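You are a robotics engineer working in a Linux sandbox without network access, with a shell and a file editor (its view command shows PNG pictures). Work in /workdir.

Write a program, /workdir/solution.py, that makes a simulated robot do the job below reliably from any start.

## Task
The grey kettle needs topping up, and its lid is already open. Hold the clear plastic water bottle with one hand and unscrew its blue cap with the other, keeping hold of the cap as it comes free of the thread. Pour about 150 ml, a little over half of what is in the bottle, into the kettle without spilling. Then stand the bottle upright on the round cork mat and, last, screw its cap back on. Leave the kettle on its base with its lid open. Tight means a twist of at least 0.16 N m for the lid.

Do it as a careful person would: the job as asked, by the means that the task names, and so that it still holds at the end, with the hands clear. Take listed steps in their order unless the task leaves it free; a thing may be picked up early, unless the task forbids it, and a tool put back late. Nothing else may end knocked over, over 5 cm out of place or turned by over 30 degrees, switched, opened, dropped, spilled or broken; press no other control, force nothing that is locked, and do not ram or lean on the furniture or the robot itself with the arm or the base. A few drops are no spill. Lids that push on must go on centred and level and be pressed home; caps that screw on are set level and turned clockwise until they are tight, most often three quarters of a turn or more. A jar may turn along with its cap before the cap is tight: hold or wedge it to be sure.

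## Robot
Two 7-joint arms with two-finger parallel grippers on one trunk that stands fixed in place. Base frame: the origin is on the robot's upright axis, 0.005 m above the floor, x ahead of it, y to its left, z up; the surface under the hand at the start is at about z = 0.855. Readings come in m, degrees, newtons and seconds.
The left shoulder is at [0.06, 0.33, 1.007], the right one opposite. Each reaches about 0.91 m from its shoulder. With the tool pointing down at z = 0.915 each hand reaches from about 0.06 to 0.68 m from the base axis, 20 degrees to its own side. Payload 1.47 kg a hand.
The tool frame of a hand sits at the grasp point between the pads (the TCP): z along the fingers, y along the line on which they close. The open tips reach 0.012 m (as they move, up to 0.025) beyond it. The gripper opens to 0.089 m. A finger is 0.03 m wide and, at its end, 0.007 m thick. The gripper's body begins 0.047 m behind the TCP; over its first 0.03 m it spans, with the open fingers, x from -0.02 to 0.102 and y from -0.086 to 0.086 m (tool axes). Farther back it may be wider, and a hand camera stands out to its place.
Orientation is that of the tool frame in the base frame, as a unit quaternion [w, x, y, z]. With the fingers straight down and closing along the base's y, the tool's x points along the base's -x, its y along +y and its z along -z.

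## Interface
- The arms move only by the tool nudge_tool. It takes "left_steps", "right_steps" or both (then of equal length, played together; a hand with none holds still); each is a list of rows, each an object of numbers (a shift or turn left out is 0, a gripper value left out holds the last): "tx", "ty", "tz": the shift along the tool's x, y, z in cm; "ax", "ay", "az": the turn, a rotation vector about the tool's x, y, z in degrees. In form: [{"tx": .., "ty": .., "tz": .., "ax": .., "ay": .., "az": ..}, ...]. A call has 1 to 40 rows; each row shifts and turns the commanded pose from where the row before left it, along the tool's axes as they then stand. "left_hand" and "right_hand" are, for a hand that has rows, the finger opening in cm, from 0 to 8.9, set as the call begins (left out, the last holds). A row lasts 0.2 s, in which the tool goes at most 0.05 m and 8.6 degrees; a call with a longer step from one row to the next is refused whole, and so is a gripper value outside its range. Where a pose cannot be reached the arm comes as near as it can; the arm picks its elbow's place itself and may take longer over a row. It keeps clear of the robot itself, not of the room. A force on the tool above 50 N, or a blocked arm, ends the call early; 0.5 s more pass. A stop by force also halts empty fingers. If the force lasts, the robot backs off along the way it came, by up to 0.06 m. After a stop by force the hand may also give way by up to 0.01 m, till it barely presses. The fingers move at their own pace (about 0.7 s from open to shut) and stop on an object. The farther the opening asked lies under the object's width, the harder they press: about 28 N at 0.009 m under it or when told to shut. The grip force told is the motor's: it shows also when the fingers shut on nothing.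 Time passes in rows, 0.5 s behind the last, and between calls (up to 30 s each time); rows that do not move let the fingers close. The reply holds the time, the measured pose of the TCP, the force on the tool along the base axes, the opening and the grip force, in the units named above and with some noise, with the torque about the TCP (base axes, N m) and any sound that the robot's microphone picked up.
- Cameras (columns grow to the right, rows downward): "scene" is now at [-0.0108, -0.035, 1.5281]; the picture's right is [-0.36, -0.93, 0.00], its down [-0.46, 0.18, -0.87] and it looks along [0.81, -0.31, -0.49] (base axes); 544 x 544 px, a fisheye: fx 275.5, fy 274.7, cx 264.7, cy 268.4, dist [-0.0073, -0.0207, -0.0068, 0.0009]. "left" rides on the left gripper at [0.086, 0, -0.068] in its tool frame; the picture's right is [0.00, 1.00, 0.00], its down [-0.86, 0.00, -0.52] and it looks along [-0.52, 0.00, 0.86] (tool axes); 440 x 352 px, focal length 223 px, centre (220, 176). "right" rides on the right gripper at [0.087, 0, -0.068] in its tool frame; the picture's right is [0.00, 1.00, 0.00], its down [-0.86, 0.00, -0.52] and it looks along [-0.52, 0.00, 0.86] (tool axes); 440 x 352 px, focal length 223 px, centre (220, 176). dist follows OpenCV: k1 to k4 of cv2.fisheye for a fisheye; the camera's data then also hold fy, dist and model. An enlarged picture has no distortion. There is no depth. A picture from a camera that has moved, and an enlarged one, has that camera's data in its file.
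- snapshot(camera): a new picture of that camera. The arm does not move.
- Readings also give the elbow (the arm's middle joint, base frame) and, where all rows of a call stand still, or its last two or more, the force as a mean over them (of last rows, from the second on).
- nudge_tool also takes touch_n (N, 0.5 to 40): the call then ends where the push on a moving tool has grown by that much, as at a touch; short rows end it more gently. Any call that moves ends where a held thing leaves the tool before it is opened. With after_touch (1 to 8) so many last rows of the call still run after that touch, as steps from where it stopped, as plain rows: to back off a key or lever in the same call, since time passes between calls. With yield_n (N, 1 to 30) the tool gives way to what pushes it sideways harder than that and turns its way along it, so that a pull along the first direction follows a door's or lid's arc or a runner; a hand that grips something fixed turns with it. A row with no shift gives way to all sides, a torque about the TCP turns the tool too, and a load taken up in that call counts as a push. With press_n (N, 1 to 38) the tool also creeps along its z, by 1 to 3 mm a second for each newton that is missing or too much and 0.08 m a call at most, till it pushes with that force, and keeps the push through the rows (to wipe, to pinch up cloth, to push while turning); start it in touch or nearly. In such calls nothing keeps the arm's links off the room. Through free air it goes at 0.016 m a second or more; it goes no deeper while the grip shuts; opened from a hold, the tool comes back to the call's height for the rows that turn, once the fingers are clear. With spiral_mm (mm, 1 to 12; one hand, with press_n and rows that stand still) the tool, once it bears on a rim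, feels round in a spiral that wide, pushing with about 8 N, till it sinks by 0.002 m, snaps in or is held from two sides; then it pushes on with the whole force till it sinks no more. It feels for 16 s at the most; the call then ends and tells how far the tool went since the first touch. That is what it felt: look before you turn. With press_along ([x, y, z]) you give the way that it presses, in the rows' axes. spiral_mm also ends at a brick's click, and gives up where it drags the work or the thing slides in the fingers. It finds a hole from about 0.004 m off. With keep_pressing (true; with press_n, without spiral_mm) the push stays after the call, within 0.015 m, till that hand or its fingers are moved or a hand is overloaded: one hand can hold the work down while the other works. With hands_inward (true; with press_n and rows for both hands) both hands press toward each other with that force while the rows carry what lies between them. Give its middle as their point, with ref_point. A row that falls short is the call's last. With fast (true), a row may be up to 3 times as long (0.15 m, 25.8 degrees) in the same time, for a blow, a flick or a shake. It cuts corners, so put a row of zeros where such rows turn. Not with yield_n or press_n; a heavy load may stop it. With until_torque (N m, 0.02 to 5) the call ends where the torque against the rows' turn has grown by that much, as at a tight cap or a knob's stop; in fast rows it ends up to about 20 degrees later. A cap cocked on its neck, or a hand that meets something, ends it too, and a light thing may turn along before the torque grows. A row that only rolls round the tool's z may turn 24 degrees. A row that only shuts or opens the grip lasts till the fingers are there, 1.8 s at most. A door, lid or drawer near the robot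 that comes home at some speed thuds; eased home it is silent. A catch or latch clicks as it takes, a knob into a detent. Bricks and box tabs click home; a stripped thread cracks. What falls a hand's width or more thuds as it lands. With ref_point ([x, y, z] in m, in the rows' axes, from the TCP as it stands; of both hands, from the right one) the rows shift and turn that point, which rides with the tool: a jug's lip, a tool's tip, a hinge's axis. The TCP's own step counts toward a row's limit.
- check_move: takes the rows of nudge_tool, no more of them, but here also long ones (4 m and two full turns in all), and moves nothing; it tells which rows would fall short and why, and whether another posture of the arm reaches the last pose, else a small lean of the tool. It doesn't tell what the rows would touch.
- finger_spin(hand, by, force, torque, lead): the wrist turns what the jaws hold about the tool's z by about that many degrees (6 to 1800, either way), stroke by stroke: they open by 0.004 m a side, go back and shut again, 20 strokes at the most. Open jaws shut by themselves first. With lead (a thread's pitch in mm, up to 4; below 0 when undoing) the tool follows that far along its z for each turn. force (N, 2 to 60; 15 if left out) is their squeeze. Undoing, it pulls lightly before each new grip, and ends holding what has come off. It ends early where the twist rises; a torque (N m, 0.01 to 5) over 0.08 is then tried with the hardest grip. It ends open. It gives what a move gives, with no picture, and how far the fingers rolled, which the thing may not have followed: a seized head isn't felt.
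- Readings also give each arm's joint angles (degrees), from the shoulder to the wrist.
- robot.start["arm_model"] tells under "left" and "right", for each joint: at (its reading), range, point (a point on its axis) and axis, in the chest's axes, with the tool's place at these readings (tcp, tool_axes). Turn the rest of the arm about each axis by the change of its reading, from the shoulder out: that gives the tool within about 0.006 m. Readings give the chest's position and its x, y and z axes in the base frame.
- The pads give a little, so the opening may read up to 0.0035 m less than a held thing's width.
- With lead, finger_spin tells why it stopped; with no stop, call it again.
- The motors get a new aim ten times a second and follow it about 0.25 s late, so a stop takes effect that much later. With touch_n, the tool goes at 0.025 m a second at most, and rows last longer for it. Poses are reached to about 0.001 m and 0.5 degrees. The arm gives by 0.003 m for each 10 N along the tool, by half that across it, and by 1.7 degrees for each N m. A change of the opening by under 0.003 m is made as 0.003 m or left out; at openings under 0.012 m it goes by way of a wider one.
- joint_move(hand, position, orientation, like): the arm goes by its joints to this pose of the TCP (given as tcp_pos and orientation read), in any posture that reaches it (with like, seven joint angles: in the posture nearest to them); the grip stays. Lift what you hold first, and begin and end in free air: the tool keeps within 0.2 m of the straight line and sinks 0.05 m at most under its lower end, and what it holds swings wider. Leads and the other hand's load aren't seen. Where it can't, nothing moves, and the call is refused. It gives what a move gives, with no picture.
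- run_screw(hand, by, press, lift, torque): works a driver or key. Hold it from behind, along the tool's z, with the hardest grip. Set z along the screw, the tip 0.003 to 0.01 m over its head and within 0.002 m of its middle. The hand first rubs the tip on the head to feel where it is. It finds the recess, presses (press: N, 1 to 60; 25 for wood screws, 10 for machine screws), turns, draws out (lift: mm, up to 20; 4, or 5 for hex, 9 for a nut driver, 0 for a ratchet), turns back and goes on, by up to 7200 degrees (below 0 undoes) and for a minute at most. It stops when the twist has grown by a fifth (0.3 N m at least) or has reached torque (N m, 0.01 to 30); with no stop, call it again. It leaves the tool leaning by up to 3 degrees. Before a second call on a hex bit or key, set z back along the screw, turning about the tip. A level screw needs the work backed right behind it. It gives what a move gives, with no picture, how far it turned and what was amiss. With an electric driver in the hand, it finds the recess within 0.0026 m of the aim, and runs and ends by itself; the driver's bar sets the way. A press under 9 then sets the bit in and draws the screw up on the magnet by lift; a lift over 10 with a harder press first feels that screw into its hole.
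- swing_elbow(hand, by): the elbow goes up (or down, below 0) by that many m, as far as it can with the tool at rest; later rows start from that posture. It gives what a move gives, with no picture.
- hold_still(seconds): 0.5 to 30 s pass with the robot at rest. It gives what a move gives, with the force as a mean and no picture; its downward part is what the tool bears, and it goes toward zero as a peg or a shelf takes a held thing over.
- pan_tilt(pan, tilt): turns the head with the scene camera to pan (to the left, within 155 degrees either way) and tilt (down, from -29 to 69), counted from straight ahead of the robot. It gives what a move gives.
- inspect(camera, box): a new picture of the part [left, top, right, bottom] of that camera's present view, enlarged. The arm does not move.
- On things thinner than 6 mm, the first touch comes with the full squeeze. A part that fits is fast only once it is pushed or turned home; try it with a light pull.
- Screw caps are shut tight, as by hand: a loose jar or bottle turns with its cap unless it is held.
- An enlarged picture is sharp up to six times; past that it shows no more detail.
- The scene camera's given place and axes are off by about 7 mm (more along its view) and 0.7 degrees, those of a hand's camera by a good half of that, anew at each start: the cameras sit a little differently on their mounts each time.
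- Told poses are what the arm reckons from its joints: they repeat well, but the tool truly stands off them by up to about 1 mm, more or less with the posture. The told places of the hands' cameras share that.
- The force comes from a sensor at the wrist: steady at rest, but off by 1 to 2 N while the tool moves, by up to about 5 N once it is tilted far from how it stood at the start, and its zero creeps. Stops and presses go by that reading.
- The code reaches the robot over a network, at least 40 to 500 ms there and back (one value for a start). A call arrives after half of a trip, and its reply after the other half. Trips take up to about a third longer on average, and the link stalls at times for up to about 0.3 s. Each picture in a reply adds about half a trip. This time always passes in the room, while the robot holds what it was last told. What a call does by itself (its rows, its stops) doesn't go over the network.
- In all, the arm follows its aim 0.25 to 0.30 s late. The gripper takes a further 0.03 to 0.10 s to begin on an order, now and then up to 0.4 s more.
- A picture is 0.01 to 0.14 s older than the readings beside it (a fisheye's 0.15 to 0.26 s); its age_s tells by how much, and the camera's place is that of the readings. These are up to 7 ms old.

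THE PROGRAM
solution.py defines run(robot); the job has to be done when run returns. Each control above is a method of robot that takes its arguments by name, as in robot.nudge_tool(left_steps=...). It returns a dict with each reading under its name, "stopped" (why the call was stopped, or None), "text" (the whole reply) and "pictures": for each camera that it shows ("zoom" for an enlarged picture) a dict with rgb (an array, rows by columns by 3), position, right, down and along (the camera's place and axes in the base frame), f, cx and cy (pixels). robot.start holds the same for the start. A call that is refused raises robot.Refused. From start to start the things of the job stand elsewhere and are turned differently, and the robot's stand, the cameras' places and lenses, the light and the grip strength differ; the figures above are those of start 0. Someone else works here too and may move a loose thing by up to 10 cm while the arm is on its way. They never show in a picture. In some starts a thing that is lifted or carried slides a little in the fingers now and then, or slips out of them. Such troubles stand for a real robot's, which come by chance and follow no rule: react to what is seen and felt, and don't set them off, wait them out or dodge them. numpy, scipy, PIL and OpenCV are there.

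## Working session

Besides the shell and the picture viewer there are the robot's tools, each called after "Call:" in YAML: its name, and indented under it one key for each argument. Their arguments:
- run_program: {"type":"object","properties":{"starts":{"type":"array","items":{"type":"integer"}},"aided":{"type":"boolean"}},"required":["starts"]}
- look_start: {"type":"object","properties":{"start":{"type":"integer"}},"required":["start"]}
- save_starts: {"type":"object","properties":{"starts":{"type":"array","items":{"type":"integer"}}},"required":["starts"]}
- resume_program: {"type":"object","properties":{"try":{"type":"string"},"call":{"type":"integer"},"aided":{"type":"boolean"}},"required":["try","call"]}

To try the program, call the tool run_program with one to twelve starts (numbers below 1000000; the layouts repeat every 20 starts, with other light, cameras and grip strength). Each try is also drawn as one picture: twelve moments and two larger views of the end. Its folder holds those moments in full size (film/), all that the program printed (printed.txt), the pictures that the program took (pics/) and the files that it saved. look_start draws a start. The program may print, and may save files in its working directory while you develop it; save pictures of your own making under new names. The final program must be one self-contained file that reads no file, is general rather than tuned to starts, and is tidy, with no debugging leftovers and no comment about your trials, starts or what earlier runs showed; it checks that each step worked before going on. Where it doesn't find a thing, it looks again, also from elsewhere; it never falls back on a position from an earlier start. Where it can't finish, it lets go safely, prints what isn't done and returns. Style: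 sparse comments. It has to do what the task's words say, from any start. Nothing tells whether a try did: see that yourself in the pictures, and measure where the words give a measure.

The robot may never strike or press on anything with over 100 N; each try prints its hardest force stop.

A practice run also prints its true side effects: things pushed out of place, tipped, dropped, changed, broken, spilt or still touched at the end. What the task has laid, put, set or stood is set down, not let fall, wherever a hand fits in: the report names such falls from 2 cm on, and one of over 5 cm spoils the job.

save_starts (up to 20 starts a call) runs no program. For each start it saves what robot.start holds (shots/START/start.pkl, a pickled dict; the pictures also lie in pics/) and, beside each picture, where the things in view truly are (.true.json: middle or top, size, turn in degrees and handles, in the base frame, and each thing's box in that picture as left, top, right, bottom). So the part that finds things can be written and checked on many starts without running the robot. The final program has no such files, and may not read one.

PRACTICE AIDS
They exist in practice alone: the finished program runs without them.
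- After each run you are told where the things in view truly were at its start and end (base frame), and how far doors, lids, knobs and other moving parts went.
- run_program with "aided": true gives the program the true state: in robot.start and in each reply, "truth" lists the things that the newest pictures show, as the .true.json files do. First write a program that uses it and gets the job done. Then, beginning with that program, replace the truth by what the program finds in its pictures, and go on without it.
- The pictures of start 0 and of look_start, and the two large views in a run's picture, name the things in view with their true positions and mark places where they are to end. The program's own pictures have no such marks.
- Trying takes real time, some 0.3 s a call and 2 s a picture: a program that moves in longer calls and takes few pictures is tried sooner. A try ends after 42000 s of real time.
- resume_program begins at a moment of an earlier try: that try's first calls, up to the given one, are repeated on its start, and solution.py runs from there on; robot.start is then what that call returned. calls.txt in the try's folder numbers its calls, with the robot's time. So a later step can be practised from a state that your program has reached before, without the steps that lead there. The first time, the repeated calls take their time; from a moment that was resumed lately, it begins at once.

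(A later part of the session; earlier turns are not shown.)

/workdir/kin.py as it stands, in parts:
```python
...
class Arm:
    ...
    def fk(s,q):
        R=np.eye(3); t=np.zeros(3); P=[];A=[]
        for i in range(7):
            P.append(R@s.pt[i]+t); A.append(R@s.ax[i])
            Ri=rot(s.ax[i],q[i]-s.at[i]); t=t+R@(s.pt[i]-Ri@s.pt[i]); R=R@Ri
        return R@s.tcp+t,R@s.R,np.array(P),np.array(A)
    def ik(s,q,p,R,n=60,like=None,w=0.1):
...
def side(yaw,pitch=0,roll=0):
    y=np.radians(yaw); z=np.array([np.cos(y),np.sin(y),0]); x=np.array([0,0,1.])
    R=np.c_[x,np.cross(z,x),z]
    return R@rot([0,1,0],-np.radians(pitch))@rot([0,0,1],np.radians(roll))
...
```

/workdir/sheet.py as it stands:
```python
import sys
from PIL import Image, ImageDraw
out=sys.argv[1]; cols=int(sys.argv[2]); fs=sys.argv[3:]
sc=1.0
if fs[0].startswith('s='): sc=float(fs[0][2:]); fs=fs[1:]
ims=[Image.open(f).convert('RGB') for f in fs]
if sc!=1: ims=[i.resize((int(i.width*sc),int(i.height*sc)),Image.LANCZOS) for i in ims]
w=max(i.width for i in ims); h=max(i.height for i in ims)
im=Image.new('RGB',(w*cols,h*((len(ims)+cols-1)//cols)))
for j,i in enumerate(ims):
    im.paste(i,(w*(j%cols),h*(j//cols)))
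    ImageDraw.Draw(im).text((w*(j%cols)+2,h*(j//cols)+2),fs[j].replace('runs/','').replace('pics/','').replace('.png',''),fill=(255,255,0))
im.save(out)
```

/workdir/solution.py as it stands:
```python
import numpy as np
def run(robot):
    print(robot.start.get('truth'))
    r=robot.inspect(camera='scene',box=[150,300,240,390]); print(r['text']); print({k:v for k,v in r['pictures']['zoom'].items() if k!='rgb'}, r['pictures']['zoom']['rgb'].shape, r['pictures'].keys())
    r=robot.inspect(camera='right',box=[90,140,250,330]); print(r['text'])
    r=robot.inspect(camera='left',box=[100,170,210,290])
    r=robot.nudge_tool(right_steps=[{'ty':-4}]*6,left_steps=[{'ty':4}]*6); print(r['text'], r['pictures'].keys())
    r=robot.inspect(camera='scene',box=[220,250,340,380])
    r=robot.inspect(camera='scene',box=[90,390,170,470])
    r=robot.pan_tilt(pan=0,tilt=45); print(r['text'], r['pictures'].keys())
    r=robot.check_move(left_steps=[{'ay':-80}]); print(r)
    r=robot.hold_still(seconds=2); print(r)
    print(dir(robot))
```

```bash
cd /workdir; cat > t2.py <<'E'
from kin import *
np.set_printoptions(precision=3,suppress=True,linewidth=150)
s=pickle.load(open('shots/0/start.pkl','rb'))
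L,Rr=Arm(s,'left'),Arm(s,'right')
def null(a,q):
    p0,R0,P,A=a.fk(q); J=np.vstack([np.cross(A,p0-P).T,A.T]); return np.linalg.svd(J)[2][-1]
for p,yaw,roll in [((.34,-.11,.97),70,0),((.30,-.2,.97),70,0),((.45,.0,.97),60,0),((.515,.42,.98),62,0),((.515,.42,.98),72,0),((.41,.2,.98),70,0),((.6,-.08,1.12),35,0),((.6,-.08,1.12),35,90)]:
    print(p,yaw,roll)
    az=np.arctan2(p[1]+.33,p[0]-.06)
    like=np.radians([np.degrees(az)-15,10,0,120,140,60,-150+roll])
    R=side(yaw,0,roll)
    q0,e=Rr.ik(like,np.array(p),R)
    out=[]
    for sg in (-1,1):
        q=q0.copy(); n0=null(Rr,q); n0*=sg*np.sign(n0[2])
        for k in range(25):
            n=null(Rr,q); n*=np.sign(n@n0); n0=n
            if k%8==0 and (k or sg>0):
                _,_,P,_=Rr.fk(q); out.append((sg*k,np.degrees(q).round(0),P[3],P[5],round(e,4)))
            q,e=Rr.ik(q+n*0.08,np.array(p),R)
    for o in sorted(out,key=lambda o:o[0]): print('   ',*o)
E
python3 t2.py
```

```text
(0.34, -0.11, 0.97) 70 0
    -24 [  69.  -63.  -70.  173.   93.   26. -161.] [ 0.014 -0.583  1.157] [ 0.233 -0.334  1.042] 0.0
    -16 [  55.  -42.  -57.  173.   98.   48. -159.] [-0.004 -0.499  1.244] [ 0.229 -0.332  1.041] 0.0
    -8 [  35.  -30.  -35.  174.  103.   65. -155.] [-0.013 -0.417  1.282] [ 0.226 -0.331  1.039] 0.0
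    0 [  11.  -25.  -11.  175.  106.   76. -153.] [-0.016 -0.354  1.294] [ 0.223 -0.33   1.038] 0.0
    8 [ -14.  -26.   14.  176.  110.   86. -150.] [-0.018 -0.298  1.292] [ 0.22  -0.329  1.036] 0.0
    16 [ -37.  -32.   39.  176.  115.   97. -145.] [-0.019 -0.231  1.276] [ 0.215 -0.327  1.033] 0.0
    24 [ -53.  -46.   60.  178.  126.  112. -137.] [-0.019 -0.148  1.229] [ 0.207 -0.324  1.026] 0.0
(0.3, -0.2, 0.97) 70 0
    -24 [  20.  -60.  -69.  181.   45.   55. -129.] [-0.153 -0.459  1.17 ] [ 0.162 -0.417  1.02 ] 0.0102
    -16 [  18.  -56.  -65.  181.   50.   58. -132.] [-0.143 -0.447  1.191] [ 0.163 -0.414  1.022] 0.0033
    -8 [   6.  -41.  -47.  179.   64.   73. -142.] [-0.098 -0.386  1.253] [ 0.171 -0.416  1.03 ] 0.0
    0 [ -14.  -31.  -24.  178.   71.   88. -147.] [-0.053 -0.324  1.282] [ 0.177 -0.418  1.034] 0.0104
    8 [ -38.  -28.    1.  177.   76.   99. -150.] [-0.013 -0.272  1.29 ] [ 0.18  -0.419  1.036] 0.0
    16 [ -61.  -31.   26.  177.   80.  111. -152.] [ 0.027 -0.222  1.282] [ 0.183 -0.42   1.037] 0.0
    24 [ -83.  -41.   48.  176.   85.  126. -155.] [ 0.08  -0.163  1.252] [ 0.185 -0.421  1.039] 0.0
(0.45, 0.0, 0.97) 60 0
    -24 [ 103.   -8.  -76.  152.  142.   61. -169.] [ 0.116 -0.347  1.299] [ 0.314 -0.206  1.045] 0.0
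    -16 [  78.   -3.  -51.  152.  143.   64. -165.] [ 0.103 -0.323  1.301] [ 0.309 -0.204  1.043] 0.0
    -8 [  52.   -2.  -25.  152.  143.   65. -164.] [ 0.099 -0.316  1.302] [ 0.308 -0.203  1.043] 0.0
    0 [  26.   -2.    1.  153.  144.   65. -163.] [ 0.096 -0.311  1.302] [ 0.307 -0.203  1.043] 0.0
    8 [   0.   -3.   27.  153.  144.   66. -162.] [ 0.094 -0.306  1.302] [ 0.306 -0.202  1.042] 0.0
    16 [ -25.   -4.   53.  153.  144.   67. -161.] [ 0.089 -0.297  1.301] [ 0.305 -0.201  1.042] 0.0
    24 [ -49.  -11.   77.  154.  146.   71. -155.] [ 0.069 -0.261  1.296] [ 0.299 -0.198  1.039] 0.0
(0.515, 0.42, 0.98) 62 0
    -24 [  77.   67.  -38.   51.  175.   23. -141.] [ 0.155 -0.059  1.085] [0.357 0.225 1.039] 0.0023
    -16 [  77.   67.  -38.   51.  175.   23. -141.] [ 0.155 -0.059  1.085] [0.357 0.225 1.039] 0.0023
    -8 [  72.   64.  -27.   50.  174.   23. -150.] [ 0.17  -0.068  1.094] [0.366 0.22  1.046] 0.0
    0 [  59.   61.   -0.   49.  170.   21. -171.] [ 0.207 -0.089  1.102] [0.388 0.208 1.055] 0.0023
    8 [  56.   61.    5.   49.  170.   20. -175.] [ 0.214 -0.094  1.101] [0.393 0.205 1.056] 0.0
    16 [  56.   61.    5.   49.  170.   20. -175.] [ 0.214 -0.094  1.101] [0.393 0.205 1.056] 0.0
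    24 [  56.   61.    5.   49.  170.   20. -175.] [ 0.214 -0.094  1.101] [0.393 0.205 1.056] 0.0
(0.515, 0.42, 0.98) 72 0
    -24 [  87.   82.  -73.   57.  175.   40. -105.] [ 0.123 -0.041  1.034] [0.369 0.208 1.   ] 0.0
    -16 [  82.   71.  -54.   56.  166.   38. -118.] [ 0.142 -0.051  1.071] [0.375 0.206 1.016] 0.0
    -8 [  70.   63.  -27.   54.  155.   33. -134.] [ 0.178 -0.072  1.098] [0.387 0.202 1.033] 0.0
    0 [  57.   61.    1.   51.  145.   26. -149.] [ 0.214 -0.094  1.102] [0.401 0.197 1.045] 0.0
    8 [  44.   65.   29.   47.  134.   18. -163.] [ 0.246 -0.112  1.088] [0.417 0.192 1.053] 0.0
    16 [  38.   73.   54.   43.  123.    9. -175.] [ 0.263 -0.12   1.064] [0.432 0.187 1.056] 0.0
    24 [  38.   73.   54.   43.  123.    9. -175.] [ 0.263 -0.12   1.064] [0.432 0.187 1.056] 0.0
(0.41, 0.2, 0.98) 70 0
    -24 [ 117.   35.  -69.  131.  163.   65. -140.] [ 0.021 -0.145  1.237] [ 0.279 -0.015  1.038] 0.0
    -16 [  97.   20.  -47.  129.  159.   60. -154.] [ 0.082 -0.192  1.27 ] [ 0.294 -0.02   1.048] 0.0
    -8 [  72.   15.  -22.  129.  157.   57. -161.] [ 0.116 -0.218  1.277] [ 0.303 -0.024  1.052] 0.0
    0 [  47.   14.    4.  128.  156.   55. -167.] [ 0.141 -0.238  1.278] [ 0.309 -0.026  1.054] 0.0
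    8 [  22.   16.   30.  128.  155.   52. -173.] [ 0.168 -0.259  1.275] [ 0.316 -0.029  1.055] 0.0
    16 [  14.   18.   38.  127.  155.   51. -175.] [ 0.178 -0.267  1.273] [ 0.319 -0.03   1.056] 0.0002
    24 [  14.   18.   38.  127.  155.   51. -175.] [ 0.178 -0.267  1.273] [ 0.319 -0.03   1.056] 0.0002
(0.6, -0.08, 1.12) 35 0
    -24 [  84.  -14.  -59.  127.  160.   29. -175.] [ 0.1   -0.379  1.298] [ 0.394 -0.216  1.196] 0.0
    -16 [  68.  -10.  -45.  128.  158.   31. -168.] [ 0.089 -0.357  1.302] [ 0.389 -0.209  1.195] 0.0
    -8 [  42.   -8.  -20.  128.  157.   33. -163.] [ 0.08  -0.336  1.304] [ 0.385 -0.203  1.193] 0.0
    0 [  16.   -7.    6.  129.  156.   34. -159.] [ 0.073 -0.321  1.304] [ 0.382 -0.199  1.191] 0.0
    8 [ -10.   -9.   31.  129.  155.   36. -155.] [ 0.066 -0.304  1.303] [ 0.379 -0.195  1.189] 0.0
    16 [ -36.  -13.   55.  130.  154.   38. -147.] [ 0.053 -0.272  1.299] [ 0.374 -0.188  1.184] 0.0
    24 [ -56.  -29.   71.  132.  152.   46. -130.] [ 0.029 -0.195  1.271] [ 0.365 -0.174  1.169] 0.0
(0.6, -0.08, 1.12) 35 90
    -24 [ 92. -18. -67. 127. 163.  28. -91.] [ 0.111 -0.4    1.292] [ 0.399 -0.223  1.196] 0.0
    -16 [ 68. -10. -45. 128. 158.  31. -78.] [ 0.089 -0.357  1.302] [ 0.389 -0.209  1.194] 0.0
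    -8 [ 42.  -8. -20. 128. 157.  33. -73.] [ 0.08  -0.336  1.304] [ 0.385 -0.203  1.193] 0.0
    0 [ 16.  -7.   6. 129. 156.  34. -69.] [ 0.073 -0.321  1.304] [ 0.382 -0.199  1.191] 0.0
    8 [-10.  -9.  31. 129. 155.  36. -65.] [ 0.066 -0.304  1.303] [ 0.379 -0.195  1.189] 0.0
    16 [-36. -13.  55. 130. 154.  38. -57.] [ 0.053 -0.272  1.299] [ 0.374 -0.188  1.184] 0.0
    24 [-56. -29.  71. 132. 152.  46. -40.] [ 0.029 -0.195  1.271] [ 0.365 -0.174  1.169] 0.0
```

```bash
cd /workdir; mkdir -p dev; cat > dev/lib0.py <<'E'
import numpy as np
from scipy.spatial.transform import Rotation as Rot
np.set_printoptions(precision=4,suppress=True,linewidth=170)
LOG=open('log.txt','w')
def log(*a): print(*a,file=LOG,flush=True)
def rot(axis,deg): return Rot.from_rotvec(np.radians(deg)*np.array(axis,float)).as_matrix()
def side(yaw,pitch=0,roll=0):
    y=np.radians(yaw); z=np.array([np.cos(y),np.sin(y),0]); x=np.array([0,0,1.])
    return np.c_[x,np.cross(z,x),z]@rot([0,1,0],-pitch)@rot([0,0,1],roll)
def down(yaw): return rot([0,0,1],yaw)@np.diag([-1.,1,-1])
def quat(R):
    x,y,z,w=Rot.from_matrix(R).as_quat(); return [w,x,y,z]
UP=np.array([0,0,1.])
class B:
    def __init__(s,robot): s.robot=robot; s.r=robot.start; s.th={}; s.take(s.r,'start')
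    def take(s,r,name,hand=None):
        for t in r.get('truth',[]): s.th[t['name']]=t
        if 'left_tcp_pos' in r:
            s.r=r
            for h in ([hand] if hand else ['left','right']):
                log(name,h,'t',r['time_s'],r[h+'_tcp_pos'],'F',r[h+'_contact_force'],r.get(h+'_mean force'),'M',r[h+'_moment'],'o',r[h+'_opening'],r[h+'_finger_force'],'q',[round(v) for v in r[h+'_joint angles']],r['stopped'] or '')
            ex=[l for l in r['text'].split('\n') if not l.startswith(('left','right','time_s','chest','head'))]
            if ex: log('    ',ex)
        return r
    def truth(s,*names):
        for n in names or ('large water bottle','lid'):
            t=s.th.get(n)
            if t: log('    T',{k:v for k,v in t.items() if k not in('size','box')})
    def pose(s,h):
        w,x,y,z=s.r[h+'_orientation']; return np.array(s.r[h+'_tcp_pos']),Rot.from_quat([x,y,z,w]).as_matrix()
    def rows(s,h,poses):
        p,R=s.pose(h); rows=[]
        for p1,R1 in poses:
            t=R.T@(p1-p)*100; a=np.degrees(Rot.from_matrix(R.T@R1).as_rotvec())
            rows.append(dict(zip(('tx','ty','tz','ax','ay','az'),map(float,np.r_[t,a])))); p,R=p1,R1
        return rows
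    def follow(s,h,poses,grip=None,name='move',**kw):
        rows=s.rows(h,poses)
        if grip is not None: kw[h+'_hand']=grip
        for i in range(0,len(rows),40):
            r=s.take(s.robot.nudge_tool(**{h+'_steps':rows[i:i+40]},**kw),name,h)
            if r['stopped']: break
        return r
    def go(s,h,p1=None,R1=None,step=0.03,turn=7,**kw):
        p,R=s.pose(h); p1=p if p1 is None else np.array(p1,float); R1=R if R1 is None else R1
        v=Rot.from_matrix(R.T@R1).as_rotvec()
        n=max(1,int(np.ceil(max(np.linalg.norm(p1-p)/step,np.degrees(np.linalg.norm(v))/turn))))
        return s.follow(h,[(p+(p1-p)*k/n,R@Rot.from_rotvec(v*k/n).as_matrix()) for k in range(1,n+1)],**kw)
    def grip(s,h,cm,n=1): return s.take(s.robot.nudge_tool(**{h+'_steps':[{'tx':0}]*n,h+'_hand':cm}),'grip',h)
    def hold(s,t,h=None): return s.take(s.robot.hold_still(seconds=t),'hold',h)
    def jm(s,h,p,R,like=None):
        kw={'like':list(map(float,like))} if like is not None else {}
        return s.take(s.robot.joint_move(hand=h,position=list(map(float,p)),orientation=quat(R),**kw),'jm',h)
    def snap(s,c): return s.take(s.robot.snapshot(camera=c),'snap')['pictures'][c]
    def zoom(s,c,pic,P,half):
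        u,v=project(pic,np.array(P))
        H,W=pic['rgb'].shape[:2]; hw=half*W/H
        u=np.clip(u,hw,W-hw); v=np.clip(v,half,H-half)
        return s.take(s.robot.inspect(camera=c,box=[int(u-hw),int(v-half),int(u+hw),int(v+half)]),'zoom')['pictures']['zoom']
def project(pic,P):
    d=(np.asarray(P)-pic['position'])@np.array([pic['right'],pic['down'],pic['along']]).T
    x,y,z=d[...,0],d[...,1],d[...,2]
    if pic.get('model')=='fisheye':
        r=np.hypot(x,y)+1e-12; t=np.arctan2(r,z); k=pic['dist']
        s=t*(1+k[0]*t**2+k[1]*t**4+k[2]*t**6+k[3]*t**8)/r
    else: s=1/z
    return np.stack([pic['cx']+pic['f']*x*s,pic['cy']+pic.get('fy',pic['f'])*y*s],-1)
E
cat > dev/e1.py <<'E'
def run(robot):
    b=B(robot)
    bot=np.array(b.th['large water bottle']['centre']); z0=b.th['large water bottle']['foot_top_z'][0]
    b.go('left',[0.3,0.3,1.28])
    b.take(robot.pan_tilt(pan=0,tilt=45),'pan')
    b.jm('right',[0.38,-0.15,1.28],side(55),[10,-30,0,130,140,45,-150])
    sc=b.snap('scene')
    yaw=np.degrees(np.arctan2(bot[1]+.33,bot[0]-.06))+18
    R=side(yaw); g=np.array([bot[0],bot[1],z0+0.115]); pre=g-0.1*R[:,2]
    b.go('right',pre+0.25*UP,R)
    b.go('right',pre,R)
    for i in range(4): b.hold(3,'right')
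    b.snap('right'); b.snap('scene')
    b.go('right',g,R,step=0.015)
    b.hold(3,'right')
    b.grip('right',6.0); b.truth()
    b.snap('right')
    b.go('right',g+0.03*UP,R,step=0.01); b.truth()
    for i in range(6): b.hold(3,'right')
    w=np.array([0.43,0.03,g[2]]); R=side(62)
    b.go('right',w+0.03*UP,R,step=0.02); b.truth()
    b.hold(3,'right')
    b.go('right',w-0.005*UP,R,step=0.002,touch_n=4); b.truth()
    b.hold(3,'right'); b.truth()
    cap=np.array(b.th['lid']['centre'])
    b.go('left',[cap[0],cap[1],1.22],down(0))
    b.go('left',cap+0.06*UP,down(0))
    lp=b.snap('left'); b.zoom('left',lp,cap,45)
    sc=b.snap('scene'); b.zoom('scene',sc,cap-0.06*UP,60)
E
cat dev/lib0.py dev/e1.py > solution.py
```

```text
(no output)
```

Call:
run_program:
  starts: [0]
  aided: true

```text
start 0: the program ran to its end; ended at 74 s after 33 calls; force stops 0; side effects: big water bottle is still touched; picture: runs/003_start0/film.png
truly, at the start (base frame, m): large water bottle middle [0.549, -0.025, 0.98], turned -75.0 degrees; kettle middle [0.565, -0.309, 0.969], turned -93.0 degrees; cork trivet middle [0.407, 0.201, 0.861], turned -28.0 degrees; kettle lid middle [0.565, -0.331, 1.127], turned to 82.0 degrees (shut 0.0, open 82.0); lid middle [0.549, -0.025, 1.102], turned -75.0 degrees; left curtain middle [0.702, -0.248, 1.474], its own corners [[0.71, 0.186, 1.028], [0.664, -0.685, 1.023], [0.682, -0.689, 1.926], [0.726, 0.174, 1.926]], 5% lying open; kettle switch middle [0.467, -0.327, 0.893], turned to 0.0 degrees (shut 0.0, open 14.0)
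truly, at the end (base frame, m): large water bottle middle [0.432, 0.03, 0.994], turned -63.0 degrees; kettle middle [0.565, -0.309, 0.969], turned -93.0 degrees; cork trivet middle [0.407, 0.201, 0.861], turned -28.0 degrees; lid middle [0.43, 0.03, 1.116], turned -63.0 degrees; plastic beaker middle [0.655, 0.07, 0.915], turned -93.0 degrees; kettle base middle [0.567, -0.278, 0.867], turned -93.0 degrees; kettle base cord middle [0.74, -0.112, 0.861]; kettle switch middle [0.467, -0.327, 0.893], turned to 0.0 degrees (shut 0.0, open 14.0); kettle lid middle [0.565, -0.331, 1.127], turned to 82.0 degrees (shut 0.0, open 82.0); kitchen top drawer middle [0.452, -0.297, 0.714], slid to 0.0 (shut 0.0, open 0.384)
truly, parts that move: kettle lid turns from 0 (shut) to 82 (open) degrees: 82 at the start, 82 to 82 on the way, 82 at the end; kettle switch turns from 0 (shut) to 14 (open) degrees: 0 at the start, 0 to 0 on the way, 0 at the end; kitchen top drawer slides from 0 (shut) to 384 (open) mm: 0 at the start, 0 to 0 on the way, 0 at the end
```

```bash
cd /workdir; cat runs/003_start0/log.txt; ls runs/003_start0/pics/*.png;  python3 sheet.py pics/a.png 4 $(ls runs/003_start0/pics/*.png | tail -n +4)
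```

```text
start left t 0.0 [0.2964, 0.1228, 1.2759] F [0.0, 0.0, 0.0] None M [0.0, 0.0, 0.0] o 0.0887 0.1 q [44, -17, -2, 81, -1, 116, -138] 
start right t 0.0 [0.3355, -0.2013, 1.2764] F [0.0, 0.0, 0.0] None M [0.0, 0.0, 0.0] o 0.0887 0.0 q [83, -26, -34, 82, -16, 120, -136] 
move left t 1.8 [0.2996, 0.2997, 1.2803] F [0.1, -0.1, -0.1] None M [0.0, 0.02, 0.0] o 0.0887 0.2 q [40, -31, -16, 88, -9, 121, -158] 
pan left t 3.1 [0.2996, 0.2997, 1.2803] F [-0.1, -0.1, 0.1] None M [0.0, 0.0, 0.0] o 0.0887 0.2 q [40, -31, -16, 88, -9, 121, -158] 
pan right t 3.1 [0.3355, -0.2014, 1.2764] F [0.1, 0.0, 0.1] None M [0.0, 0.01, 0.01] o 0.0887 0.2 q [83, -26, -34, 82, -16, 120, -136] 
jm right t 8.1 [0.38, -0.1503, 1.2797] F [-0.6, -0.3, 0.7] None M [-0.07, 0.06, -0.02] o 0.0887 0.1 q [-4, -31, -8, 139, -86, -66, 70] 
move right t 9.7 [0.4851, -0.1003, 1.2202] F [-0.9, -0.5, 1.1] None M [-0.1, 0.09, -0.05] o 0.0887 0.1 q [1, -13, 0, 138, -64, -58, 47] 
move right t 12.1 [0.4852, -0.1018, 0.9701] F [-0.8, -0.1, 0.9] None M [-0.11, 0.1, -0.08] o 0.0887 0.0 q [5, 30, 4, 151, -41, -89, -2] 
hold right t 15.7 [0.4852, -0.1018, 0.9702] F [-0.8, -0.2, 0.8] [-0.65, -0.27, 1.03] M [-0.08, 0.08, -0.06] o 0.0887 0.0 q [5, 30, 4, 151, -41, -89, -2] 
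hold right t 19.2 [0.4852, -0.1018, 0.9702] F [-0.6, -0.4, 0.9] [-0.67, -0.29, 1.0] M [-0.09, 0.09, -0.02] o 0.0887 0.0 q [5, 30, 4, 151, -41, -89, -2] 
hold right t 22.8 [0.4851, -0.1018, 0.9702] F [-0.7, -0.3, 1.0] [-0.7, -0.34, 0.97] M [-0.11, 0.1, -0.04] o 0.0887 0.1 q [5, 30, 4, 151, -41, -89, -2] 
hold right t 26.3 [0.4852, -0.1018, 0.9702] F [-0.8, -0.4, 0.9] [-0.71, -0.38, 0.94] M [-0.09, 0.09, -0.04] o 0.0887 0.1 q [5, 30, 4, 151, -41, -89, -2] 
move right t 28.4 [0.5486, -0.0247, 0.9704] F [-0.6, -0.3, 0.5] None M [-0.06, 0.05, -0.03] o 0.0887 0.0 q [10, 35, 9, 134, -33, -78, 1] 
hold right t 32.0 [0.5485, -0.0247, 0.9704] F [-0.7, -0.3, 0.6] [-0.7, -0.34, 0.66] M [-0.06, 0.05, -0.05] o 0.0887 0.1 q [10, 35, 9, 134, -33, -78, 1] 
grip right t 33.7 [0.5483, -0.0249, 0.9705] F [-1.1, -0.6, 0.4] [-0.98, -0.5, 0.82] M [-0.01, 0.01, -0.05] o 0.0673 21.6 q [10, 35, 9, 134, -33, -78, 1] 
    T {'name': 'large water bottle', 'centre': [0.55, -0.025, 0.98], 'yaw': -75.0, 'tilt': 0, 'foot_top_z': [0.855, 1.105]}
    T {'name': 'lid', 'centre': [0.55, -0.025, 1.102], 'yaw': -75.0, 'tilt': 0, 'foot_top_z': [1.096, 1.109]}
move right t 35.0 [0.5495, -0.025, 0.9992] F [-0.9, -0.1, -3.5] None M [-0.07, 0.07, -0.08] o 0.0673 21.3 q [9, 30, 10, 136, -34, -75, 4] 
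    T {'name': 'large water bottle', 'centre': [0.551, -0.025, 1.009], 'yaw': -75.0, 'tilt': 0, 'foot_top_z': [0.884, 1.134]}
    T {'name': 'lid', 'centre': [0.551, -0.025, 1.131], 'yaw': -75.0, 'tilt': 0, 'foot_top_z': [1.124, 1.138]}
hold right t 38.5 [0.5496, -0.0245, 0.9994] F [-0.8, -0.1, -3.6] [-0.86, -0.11, -3.46] M [-0.06, 0.06, -0.07] o 0.0673 21.9 q [9, 30, 10, 135, -34, -75, 4] 
hold right t 42.0 [0.5496, -0.0245, 0.9994] F [-1.0, 0.1, -3.4] [-0.85, -0.07, -3.45] M [-0.08, 0.08, -0.11] o 0.0673 22.0 q [9, 30, 10, 135, -34, -75, 4] 
hold right t 45.6 [0.5496, -0.0245, 0.9994] F [-0.8, 0.0, -3.3] [-0.85, -0.09, -3.45] M [-0.09, 0.09, -0.08] o 0.0673 21.8 q [9, 30, 10, 135, -34, -75, 4] 
hold right t 49.1 [0.5496, -0.0245, 0.9994] F [-0.9, -0.1, -3.3] [-0.83, -0.13, -3.43] M [-0.09, 0.09, -0.08] o 0.0673 21.3 q [9, 30, 10, 135, -34, -75, 4] 
hold right t 52.7 [0.5496, -0.0245, 0.9994] F [-0.9, -0.1, -3.3] [-0.85, -0.1, -3.43] M [-0.08, 0.08, -0.09] o 0.0673 21.9 q [9, 30, 10, 135, -34, -75, 4] 
hold right t 56.2 [0.5496, -0.0245, 0.9994] F [-0.8, 0.0, -3.6] [-0.86, -0.09, -3.48] M [-0.06, 0.06, -0.08] o 0.0673 21.3 q [9, 30, 10, 135, -34, -75, 4] 
move right t 58.2 [0.4291, 0.0292, 1.0012] F [-1.0, -0.3, -3.5] None M [-0.08, 0.07, -0.1] o 0.0673 21.9 q [14, 24, 15, 148, -35, -80, 0] 
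    T {'name': 'large water bottle', 'centre': [0.43, 0.029, 1.011], 'yaw': -63.0, 'tilt': 0, 'foot_top_z': [0.885, 1.136]}
    T {'name': 'lid', 'centre': [0.431, 0.029, 1.133], 'yaw': -63.0, 'tilt': 0, 'foot_top_z': [1.126, 1.139]}
hold right t 61.8 [0.4295, 0.0292, 1.0011] F [-1.0, -0.3, -3.3] [-0.95, -0.18, -3.35] M [-0.09, 0.07, -0.11] o 0.0673 22.0 q [14, 25, 15, 148, -35, -80, 0] 
move right t 66.8 [0.4308, 0.0298, 0.9846] F [-0.8, 0.0, -3.3] None M [-0.08, 0.05, -0.11] o 0.0673 21.9 q [15, 29, 14, 147, -34, -82, -4] stopped in row 19 (right hand): the arm was blocked (forearm on something outside); the commanded pose is now the measured one
     ['the right forearm leant on something, up to 57 N', 'hardest press of base, trunk or arm so far: 56 N', 'stops so far: 1', 'stopped in row 19 (right hand): the arm was blocked (forearm on something outside); the commanded pose is now the measured one']
    T {'name': 'large water bottle', 'centre': [0.432, 0.03, 0.994], 'yaw': -63.0, 'tilt': 1, 'foot_top_z': [0.868, 1.12]}
    T {'name': 'lid', 'centre': [0.43, 0.03, 1.116], 'yaw': -63.0, 'tilt': 1, 'foot_top_z': [1.109, 1.123]}
hold right t 70.3 [0.4309, 0.0298, 0.9848] F [-0.8, 0.1, -3.4] [-0.87, -0.03, -3.35] M [-0.1, 0.07, -0.12] o 0.0673 21.5 q [15, 29, 14, 147, -34, -83, -4] 
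     ['hardest press of base, trunk or arm so far: 56 N', 'stops so far: 1']
    T {'name': 'large water bottle', 'centre': [0.432, 0.03, 0.994], 'yaw': -63.0, 'tilt': 1, 'foot_top_z': [0.869, 1.12]}
    T {'name': 'lid', 'centre': [0.43, 0.03, 1.116], 'yaw': -63.0, 'tilt': 1, 'foot_top_z': [1.109, 1.123]}
move left t 73.1 [0.4303, 0.0296, 1.2199] F [-0.1, 0.1, 0.6] None M [-0.01, -0.03, 0.01] o 0.0887 0.0 q [45, 9, -7, 63, 1, 108, -142] 
     ['hardest press of base, trunk or arm so far: 56 N', 'stops so far: 1']
move left t 74.1 [0.4306, 0.0307, 1.1756] F [-0.5, 0.2, 0.1] None M [-0.02, -0.06, 0.0] o 0.0887 0.0 q [45, 4, -7, 78, 0, 98, -141] 
     ['hardest press of base, trunk or arm so far: 56 N', 'stops so far: 1']
runs/003_start0/pics/000_left.png
runs/003_start0/pics/000_right.png
runs/003_start0/pics/000_scene.png
runs/003_start0/pics/005_scene.png
runs/003_start0/pics/014_right.png
runs/003_start0/pics/015_scene.png
runs/003_start0/pics/020_right.png
runs/003_start0/pics/040_left.png
runs/003_start0/pics/041_zoom.png
runs/003_start0/pics/042_scene.png
runs/003_start0/pics/043_zoom.png
```

View /workdir/pics/a.png

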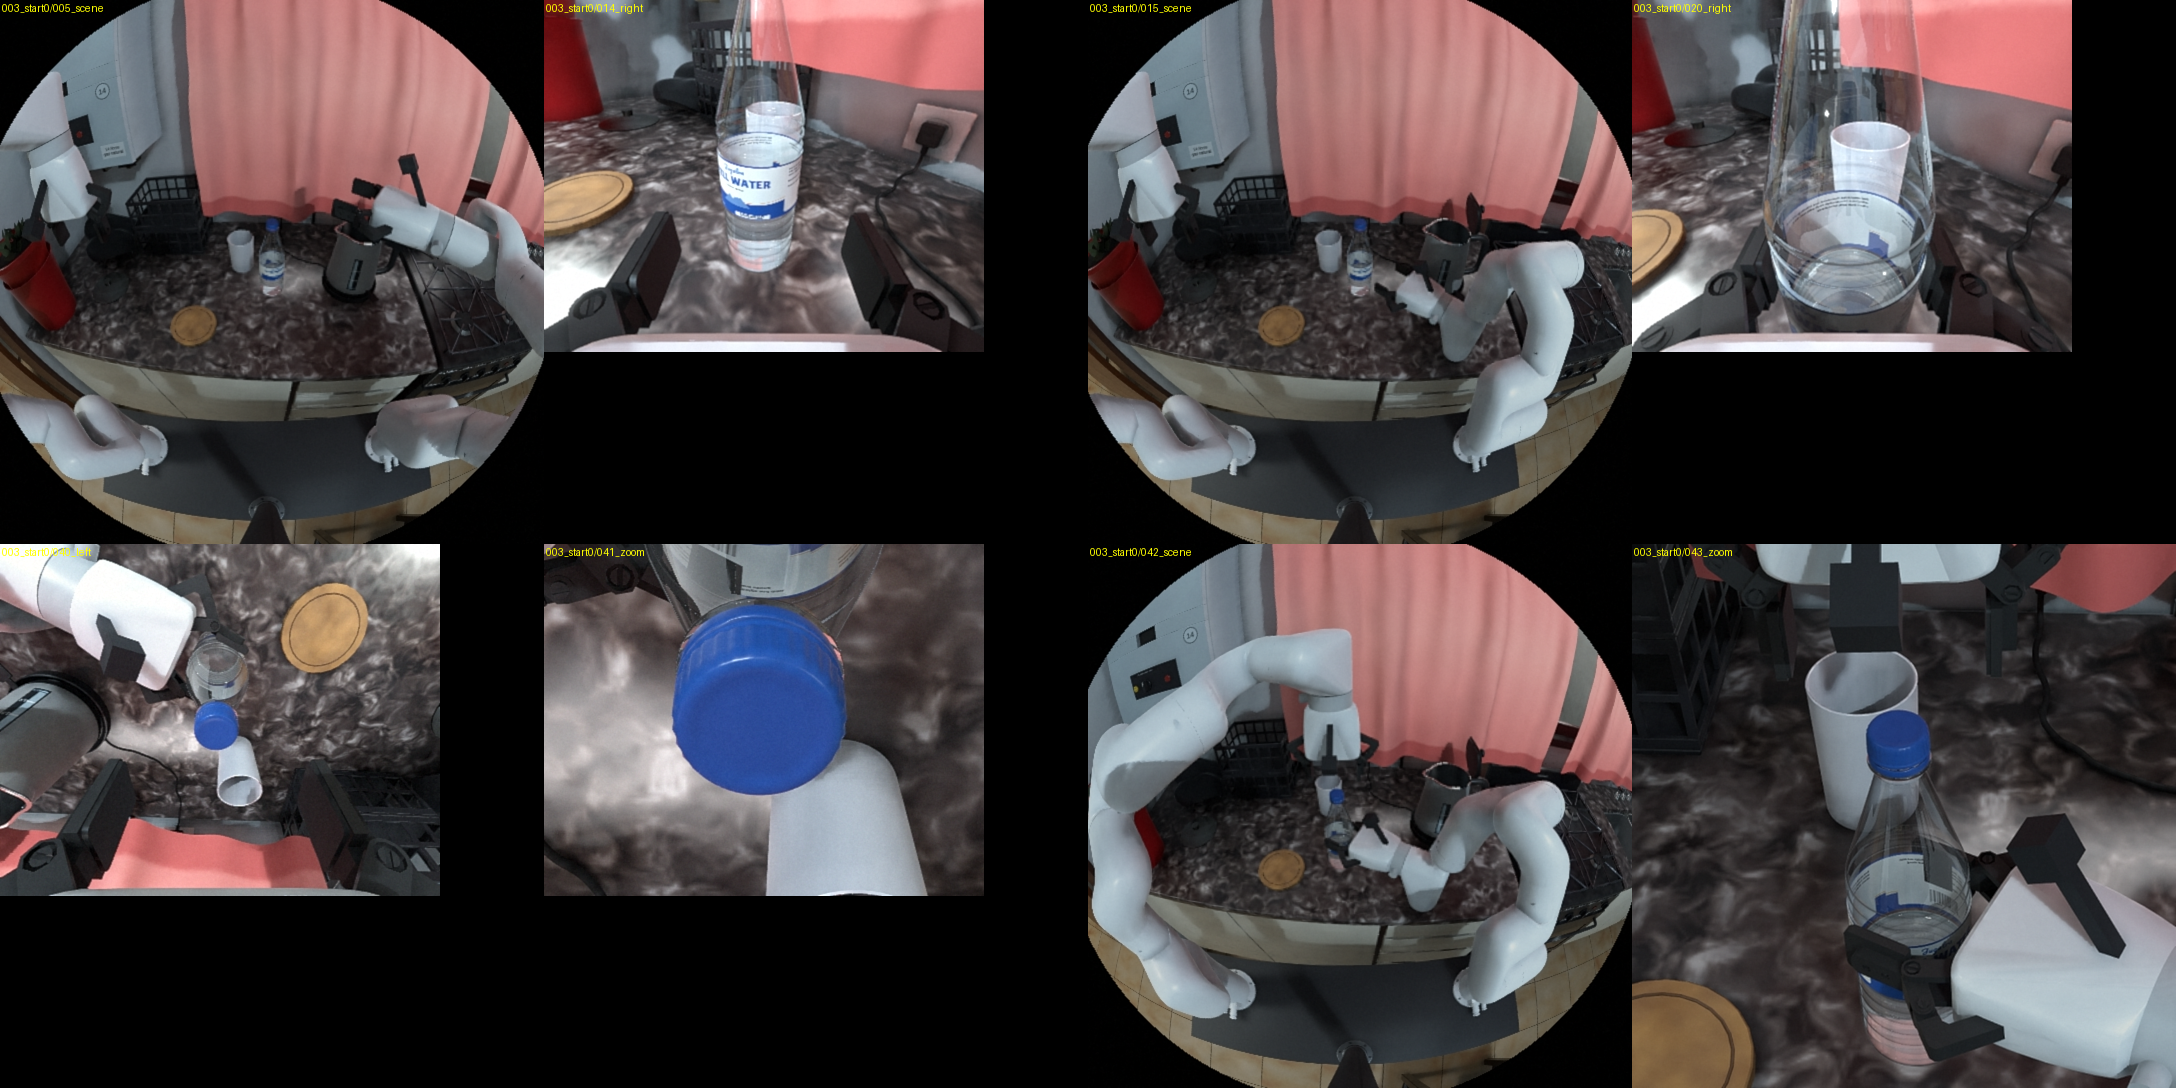

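```bash
cd /workdir; cat >> dev/lib0.py <<'E'
class Arm:
    def __init__(s,start,hand):
        m=start['arm_model'][hand]; c=np.array(start['chest position'])
        s.at=np.radians(m['at']); s.lim=np.radians(m['range'])
        s.pt=np.array(m['point'])+c; s.ax=np.array(m['axis']); s.ax/=np.linalg.norm(s.ax,axis=1)[:,None]
        s.tcp=np.array(m['tcp'])+c; s.R=Rot.from_matrix(np.array(m['tool_axes']).T).as_matrix()
    def fk(s,q):
        R=np.eye(3); t=np.zeros(3); P=[];A=[]
        Rs=Rot.from_rotvec(s.ax*(q-s.at)[:,None]).as_matrix()
        for i in range(7):
            P.append(R@s.pt[i]+t); A.append(R@s.ax[i])
            t=t+R@(s.pt[i]-Rs[i]@s.pt[i]); R=R@Rs[i]
        return R@s.tcp+t,R@s.R,np.array(P),np.array(A)
    def ik(s,q,p,R,n=80):
        q=np.radians(q)
        for k in range(n):
            p0,R0,P,A=s.fk(q)
            e=np.r_[p-p0,0.3*Rot.from_matrix(R@R0.T).as_rotvec()]
            if np.linalg.norm(e)<1e-5: break
            J=np.vstack([np.cross(A,p0-P).T,0.3*A.T])
            d=J.T@np.linalg.solve(J@J.T+1e-4*np.eye(6),e)
            d*=min(1,0.3/max(np.abs(d).max(),1e-9))
            q=np.clip(q+d,s.lim[:,0],s.lim[:,1])
        return np.degrees(q),np.linalg.norm(e)
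E
cat > dev/e1.py <<'E'
def run(robot):
    b=B(robot); A=Arm(robot.start,'right')
    bot=np.array(b.th['large water bottle']['centre']); z0=b.th['large water bottle']['foot_top_z'][0]
    b.go('left',[0.3,0.3,1.28])
    b.take(robot.pan_tilt(pan=0,tilt=45),'pan')
    p=np.array([0.42,-0.08,1.25]); q,e=A.ik([10,-30,0,130,120,45,-130],p,side(65)); log(q,e)
    b.jm('right',p,side(65),q)
    if b.r['right_joint angles'][4]<0: return
    yaw=np.degrees(np.arctan2(bot[1]+.33,bot[0]-.06))+20
    R=side(yaw); g=np.array([bot[0],bot[1],z0+0.115]); pre=g-0.1*R[:,2]
    b.go('right',pre+0.25*UP,R)
    b.go('right',pre,R)
    b.hold(3,'right')
    rp=b.snap('right'); b.zoom('right',rp,g-0.05*UP,70)
    b.go('right',g,R,step=0.015)
    b.hold(3,'right')
    b.grip('right',5.6); b.truth()
    b.go('right',g+0.03*UP,R,step=0.01); b.truth()
    b.hold(3,'right')
    w=np.array([0.43,0.03,g[2]]); R=side(64)
    b.go('right',w+0.06*UP,R,step=0.02); b.truth()
    b.hold(3,'right')
    for d in ([0,0,.03],[0,0,-.03],[0,0,.03],[.03,0,0],[-.03,0,0],[0,0,.03]):
        b.go('right',w+0.06*UP+d,R,step=0.01,name='--'); b.go('right',w+0.06*UP,R,step=0.01,name='--'); b.hold(3,'right')
    for a in (20,40,60,70,60,70,60,0):
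        b.go('right',w+0.06*UP,side(64,0,a),name='--'); b.hold(3,'right')
    b.go('right',w+0.008*UP,R,step=0.01)
    b.go('right',w-0.005*UP,R,step=0.001,touch_n=3); b.truth()
    b.hold(3,'right'); b.truth()
    cap=np.array(b.th['lid']['centre'])
    b.go('left',[cap[0],cap[1],1.22],down(0))
    b.go('left',cap+0.06*UP,down(0))
    sc=b.snap('scene')
E
cat dev/lib0.py dev/e1.py > solution.py
```

```text
(no output)
```

Call:
run_program:
  starts: [0]
  aided: true

```text
start 0: the program ran to its end; ended at 117 s after 55 calls; force stops 1, the hardest at 62 N; side effects: big water bottle is still touched; picture: runs/004_start0/film.png
truly, at the start (base frame, m): large water bottle middle [0.549, -0.025, 0.98], turned -75.0 degrees; kettle middle [0.565, -0.309, 0.969], turned -93.0 degrees; cork trivet middle [0.407, 0.201, 0.861], turned -28.0 degrees; kettle lid middle [0.565, -0.331, 1.127], turned to 82.0 degrees (shut 0.0, open 82.0); lid middle [0.549, -0.025, 1.102], turned -75.0 degrees; left curtain middle [0.702, -0.248, 1.474], its own corners [[0.71, 0.186, 1.028], [0.664, -0.685, 1.023], [0.682, -0.689, 1.926], [0.726, 0.174, 1.926]], 5% lying open; kettle switch middle [0.467, -0.327, 0.893], turned to 0.0 degrees (shut 0.0, open 14.0)
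truly, at the end (base frame, m): large water bottle middle [0.424, 0.04, 0.98], turned -72.0 degrees; kettle middle [0.565, -0.309, 0.969], turned -93.0 degrees; cork trivet middle [0.407, 0.201, 0.861], turned -28.0 degrees; lid middle [0.464, 0.018, 1.093], turned -72.0 degrees; plastic beaker middle [0.655, 0.07, 0.915], turned -93.0 degrees; kettle lid middle [0.565, -0.331, 1.127], turned to 82.0 degrees (shut 0.0, open 82.0); kettle base middle [0.567, -0.278, 0.867], turned -93.0 degrees; kettle base cord middle [0.74, -0.112, 0.861]; kettle switch middle [0.467, -0.327, 0.893], turned to 0.0 degrees (shut 0.0, open 14.0)
truly, parts that move: kettle lid turns from 0 (shut) to 82 (open) degrees: 82 at the start, 82 to 82 on the way, 82 at the end; kettle switch turns from 0 (shut) to 14 (open) degrees: 0 at the start, 0 to 0 on the way, 0 at the end; kitchen top drawer slides from 0 (shut) to 384 (open) mm: 0 at the start, 0 to 0 on the way, 0 at the end
```

```bash
cd /workdir; d=$(ls -d runs/* | tail -1); grep -v '^--' $d/log.txt | tail -n +6; tail -3 $d/calls.txt; python3 sheet.py pics/a.png 4 $(ls $d/pics/*.png | tail -n +4)
```

```text
[  16.5885  -41.1728    0.1762  142.6494  100.1573   49.3106 -105.2036] 8.832644443748836e-08
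jm right t 6.1 [0.42, -0.0798, 1.2498] F [-0.3, -0.1, 1.1] None M [-0.11, 0.08, -0.06] o 0.0887 0.1 q [16, -41, 0, 143, 101, 50, -105] 
move right t 7.3 [0.4878, -0.1044, 1.2203] F [-0.7, 0.0, 0.4] None M [-0.05, 0.03, -0.08] o 0.0887 0.1 q [13, -33, 4, 140, 113, 40, -117] 
move right t 9.8 [0.4864, -0.1047, 0.9694] F [-1.0, -0.3, 1.0] None M [-0.1, 0.09, -0.08] o 0.0887 0.0 q [8, -6, 2, 157, 135, 68, -160] 
hold right t 13.4 [0.4863, -0.1043, 0.9698] F [-1.0, -0.2, 0.9] [-0.99, -0.26, 0.96] M [-0.08, 0.08, -0.08] o 0.0887 0.0 q [8, -6, 2, 157, 135, 68, -160] 
move right t 15.5 [0.5495, -0.0246, 0.9709] F [-0.7, -0.1, 0.7] None M [-0.08, 0.07, -0.07] o 0.0887 0.2 q [14, 8, 8, 139, 145, 62, -163] 
hold right t 19.1 [0.5493, -0.0251, 0.9707] F [-0.9, -0.2, 0.7] [-0.84, -0.14, 0.84] M [-0.07, 0.06, -0.07] o 0.0887 0.0 q [14, 8, 8, 139, 145, 62, -163] 
grip right t 20.0 [0.549, -0.025, 0.9709] F [-1.8, 0.1, 1.0] [-1.4, -0.11, 0.99] M [-0.03, 0.05, -0.08] o 0.0667 27.6 q [14, 8, 8, 139, 145, 62, -163] 
    T {'name': 'large water bottle', 'centre': [0.55, -0.025, 0.98], 'yaw': -76.0, 'tilt': 0, 'foot_top_z': [0.855, 1.105]}
    T {'name': 'lid', 'centre': [0.55, -0.025, 1.102], 'yaw': -76.0, 'tilt': 0, 'foot_top_z': [1.096, 1.109]}
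move right t 21.4 [0.5488, -0.0253, 0.9995] F [-0.7, -0.4, -3.4] None M [-0.08, 0.07, -0.05] o 0.0664 27.9 q [14, 4, 8, 139, 144, 58, -160] 
    T {'name': 'large water bottle', 'centre': [0.55, -0.025, 1.009], 'yaw': -76.0, 'tilt': 0, 'foot_top_z': [0.884, 1.134]}
    T {'name': 'lid', 'centre': [0.55, -0.025, 1.131], 'yaw': -76.0, 'tilt': 0, 'foot_top_z': [1.125, 1.138]}
hold right t 24.9 [0.549, -0.0254, 0.9996] F [-0.9, -0.2, -3.5] [-0.77, -0.28, -3.45] M [-0.07, 0.06, -0.07] o 0.0664 27.8 q [14, 4, 8, 139, 144, 58, -160] 
move right t 26.9 [0.4295, 0.03, 1.0305] F [0.0, -0.1, 2.2] None M [-0.11, -0.04, -0.1] o 0.0623 16.3 q [20, -12, 14, 150, 142, 57, -154] 
    T {'name': 'large water bottle', 'centre': [0.437, 0.03, 0.983], 'yaw': -73.0, 'tilt': 14, 'foot_top_z': [0.85, 1.116]}
    T {'name': 'lid', 'centre': [0.412, 0.045, 1.101], 'yaw': -73.0, 'tilt': 14, 'foot_top_z': [1.09, 1.113]}
hold right t 30.4 [0.4298, 0.03, 1.0306] F [-0.6, -0.4, 3.6] [-0.68, -0.23, 3.48] M [-0.11, 0.02, -0.09] o 0.0612 14.8 q [19, -12, 14, 150, 142, 57, -154] 
     ['stopped in row 3 (right hand): the held thing left the tool; the commanded pose is now the measured one']
hold right t 36.2 [0.4319, 0.0303, 1.0368] F [0.2, -1.2, 9.8] [0.18, -1.27, 9.74] M [-0.1, -0.06, -0.09] o 0.0577 4.2 q [19, -12, 14, 150, 141, 58, -154] 
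hold right t 42.1 [0.432, 0.0289, 1.0231] F [8.4, -3.4, 27.6] [8.65, -3.32, 27.38] M [-0.45, -1.18, -0.12] o 0.0653 26.4 q [19, -11, 14, 150, 142, 58, -156] 
hold right t 48.8 [0.4304, 0.0299, 1.0314] F [-0.7, -0.1, 0.5] [-0.79, -0.15, 0.66] M [-0.08, 0.06, -0.09] o 0.0615 17.8 q [19, -12, 14, 150, 142, 57, -154] 
hold right t 54.9 [0.4299, 0.0301, 1.0297] F [-0.8, 0.2, 0.8] [-0.74, 0.13, 0.82] M [-0.12, 0.09, -0.11] o 0.0615 17.6 q [19, -12, 14, 150, 142, 57, -154] 
hold right t 60.9 [0.4303, 0.0297, 1.0296] F [-0.9, 0.1, 1.0] [-1.02, -0.1, 0.85] M [-0.14, 0.1, -0.12] o 0.0615 18.0 q [18, -12, 14, 150, 142, 58, -154] 
hold right t 67.8 [0.4299, 0.0304, 1.0303] F [-0.8, -0.3, -3.2] [-0.89, -0.18, -3.22] M [-0.14, 0.1, -0.07] o 0.0615 17.8 q [18, -12, 15, 150, 142, 57, -153] 
hold right t 72.7 [0.4297, 0.03, 1.0297] F [-1.1, -0.2, -3.1] [-1.0, -0.25, -3.14] M [-0.2, -0.02, -0.14] o 0.0612 16.5 q [20, -12, 13, 150, 142, 58, -134] 
hold right t 77.6 [0.4297, 0.0296, 1.0303] F [-0.6, -0.4, -3.0] [-0.79, -0.35, -3.09] M [-0.25, -0.11, -0.05] o 0.0597 10.1 q [21, -12, 12, 150, 141, 57, -114] 
hold right t 82.5 [0.4306, 0.0298, 1.0303] F [-0.9, -0.3, -3.1] [-0.9, -0.35, -3.15] M [-0.29, -0.21, -0.09] o 0.0603 11.3 q [22, -12, 11, 150, 142, 56, -94] 
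hold right t 87.0 [0.4301, 0.0298, 1.0299] F [-0.5, -0.4, -3.3] [-0.68, -0.37, -3.29] M [-0.27, -0.27, -0.05] o 0.0603 11.3 q [23, -12, 10, 150, 141, 57, -84] 
hold right t 91.6 [0.4294, 0.0306, 1.0301] F [-0.9, -0.1, -3.2] [-0.82, -0.13, -3.3] M [-0.27, -0.22, -0.11] o 0.0603 11.7 q [22, -12, 11, 150, 141, 56, -94] 
hold right t 96.1 [0.4302, 0.0302, 1.0298] F [-1.0, -0.3, -3.3] [-0.79, -0.28, -3.23] M [-0.27, -0.26, -0.12] o 0.0603 11.5 q [23, -12, 10, 150, 142, 56, -85] 
hold right t 100.6 [0.4305, 0.0298, 1.0301] F [-1.1, -0.4, -3.3] [-1.04, -0.27, -3.27] M [-0.27, -0.22, -0.11] o 0.0603 11.7 q [22, -12, 11, 150, 141, 57, -94] 
     ['stopped in row 7 (right hand): the held thing left the tool; the commanded pose is now the measured one']
hold right t 106.6 [0.4303, 0.0307, 1.033] F [-0.8, 0.0, 3.1] [-0.84, -0.11, 2.45] M [-0.09, 0.11, -0.13] o 0.0563 1.2 q [19, -12, 14, 150, 142, 58, -134] 
move right t 108.3 [0.4336, 0.0374, 1.0247] F [-3.7, 0.5, 4.8] None M [0.12, 0.62, -0.07] o 0.0623 18.2 q [18, -8, 15, 150, 143, 62, -148] stopped in row 6 (right hand): the force on the tool passed its limit at 62 N (the readings are from after the stop); the commanded pose is now the measured one
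     ['stops so far: 1, the hardest at 62 N', 'stopped in row 6 (right hand): the force on the tool passed its limit at 62 N (the readings are from after the stop); the commanded pose is now the measured one']
move right t 109.3 [0.4335, 0.0378, 1.0257] F [-2.4, 1.1, 2.6] None M [0.09, 0.31, -0.18] o 0.0621 15.4 q [17, -8, 15, 150, 143, 62, -148] stopped in row 2 (right hand): the force on the tool changed by as much as was asked; the commanded pose now lies on the row's line, as far along as the tool got
     ['stops so far: 1, the hardest at 62 N', "stopped in row 2 (right hand): the force on the tool changed by as much as was asked; the commanded pose now lies on the row's line, as far along as the tool got"]
    T {'name': 'large water bottle', 'centre': [0.422, 0.041, 0.98], 'yaw': -72.0, 'tilt': 23, 'foot_top_z': [0.846, 1.114]}
    T {'name': 'lid', 'centre': [0.463, 0.019, 1.093], 'yaw': -72.0, 'tilt': 23, 'foot_top_z': [1.078, 1.107]}
hold right t 112.9 [0.4347, 0.0369, 1.026] F [-3.2, 0.3, 2.4] [-3.13, 0.39, 2.66] M [0.02, 0.49, -0.11] o 0.0621 15.6 q [17, -8, 15, 150, 143, 62, -149] 
     ['stops so far: 1, the hardest at 62 N']
    T {'name': 'large water bottle', 'centre': [0.423, 0.04, 0.98], 'yaw': -72.0, 'tilt': 22, 'foot_top_z': [0.846, 1.114]}
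    T {'name': 'lid', 'centre': [0.464, 0.017, 1.093], 'yaw': -72.0, 'tilt': 22, 'foot_top_z': [1.079, 1.107]}
move left t 115.8 [0.4643, 0.0174, 1.2203] F [-0.1, 0.5, -0.1] None M [-0.07, -0.02, 0.0] o 0.0887 0.0 q [43, 20, -9, 48, 3, 112, -144] 
     ['stops so far: 1, the hardest at 62 N']
move left t 117.2 [0.4633, 0.0165, 1.1529] F [-0.2, 0.4, 0.1] None M [-0.06, -0.03, 0.0] o 0.0887 0.0 q [45, 10, -8, 74, 1, 96, -143] 
     ['stops so far: 1, the hardest at 62 N']
53 115.8 s nudge_tool
54 117.2 s nudge_tool
55 117.2 s snapshot
```

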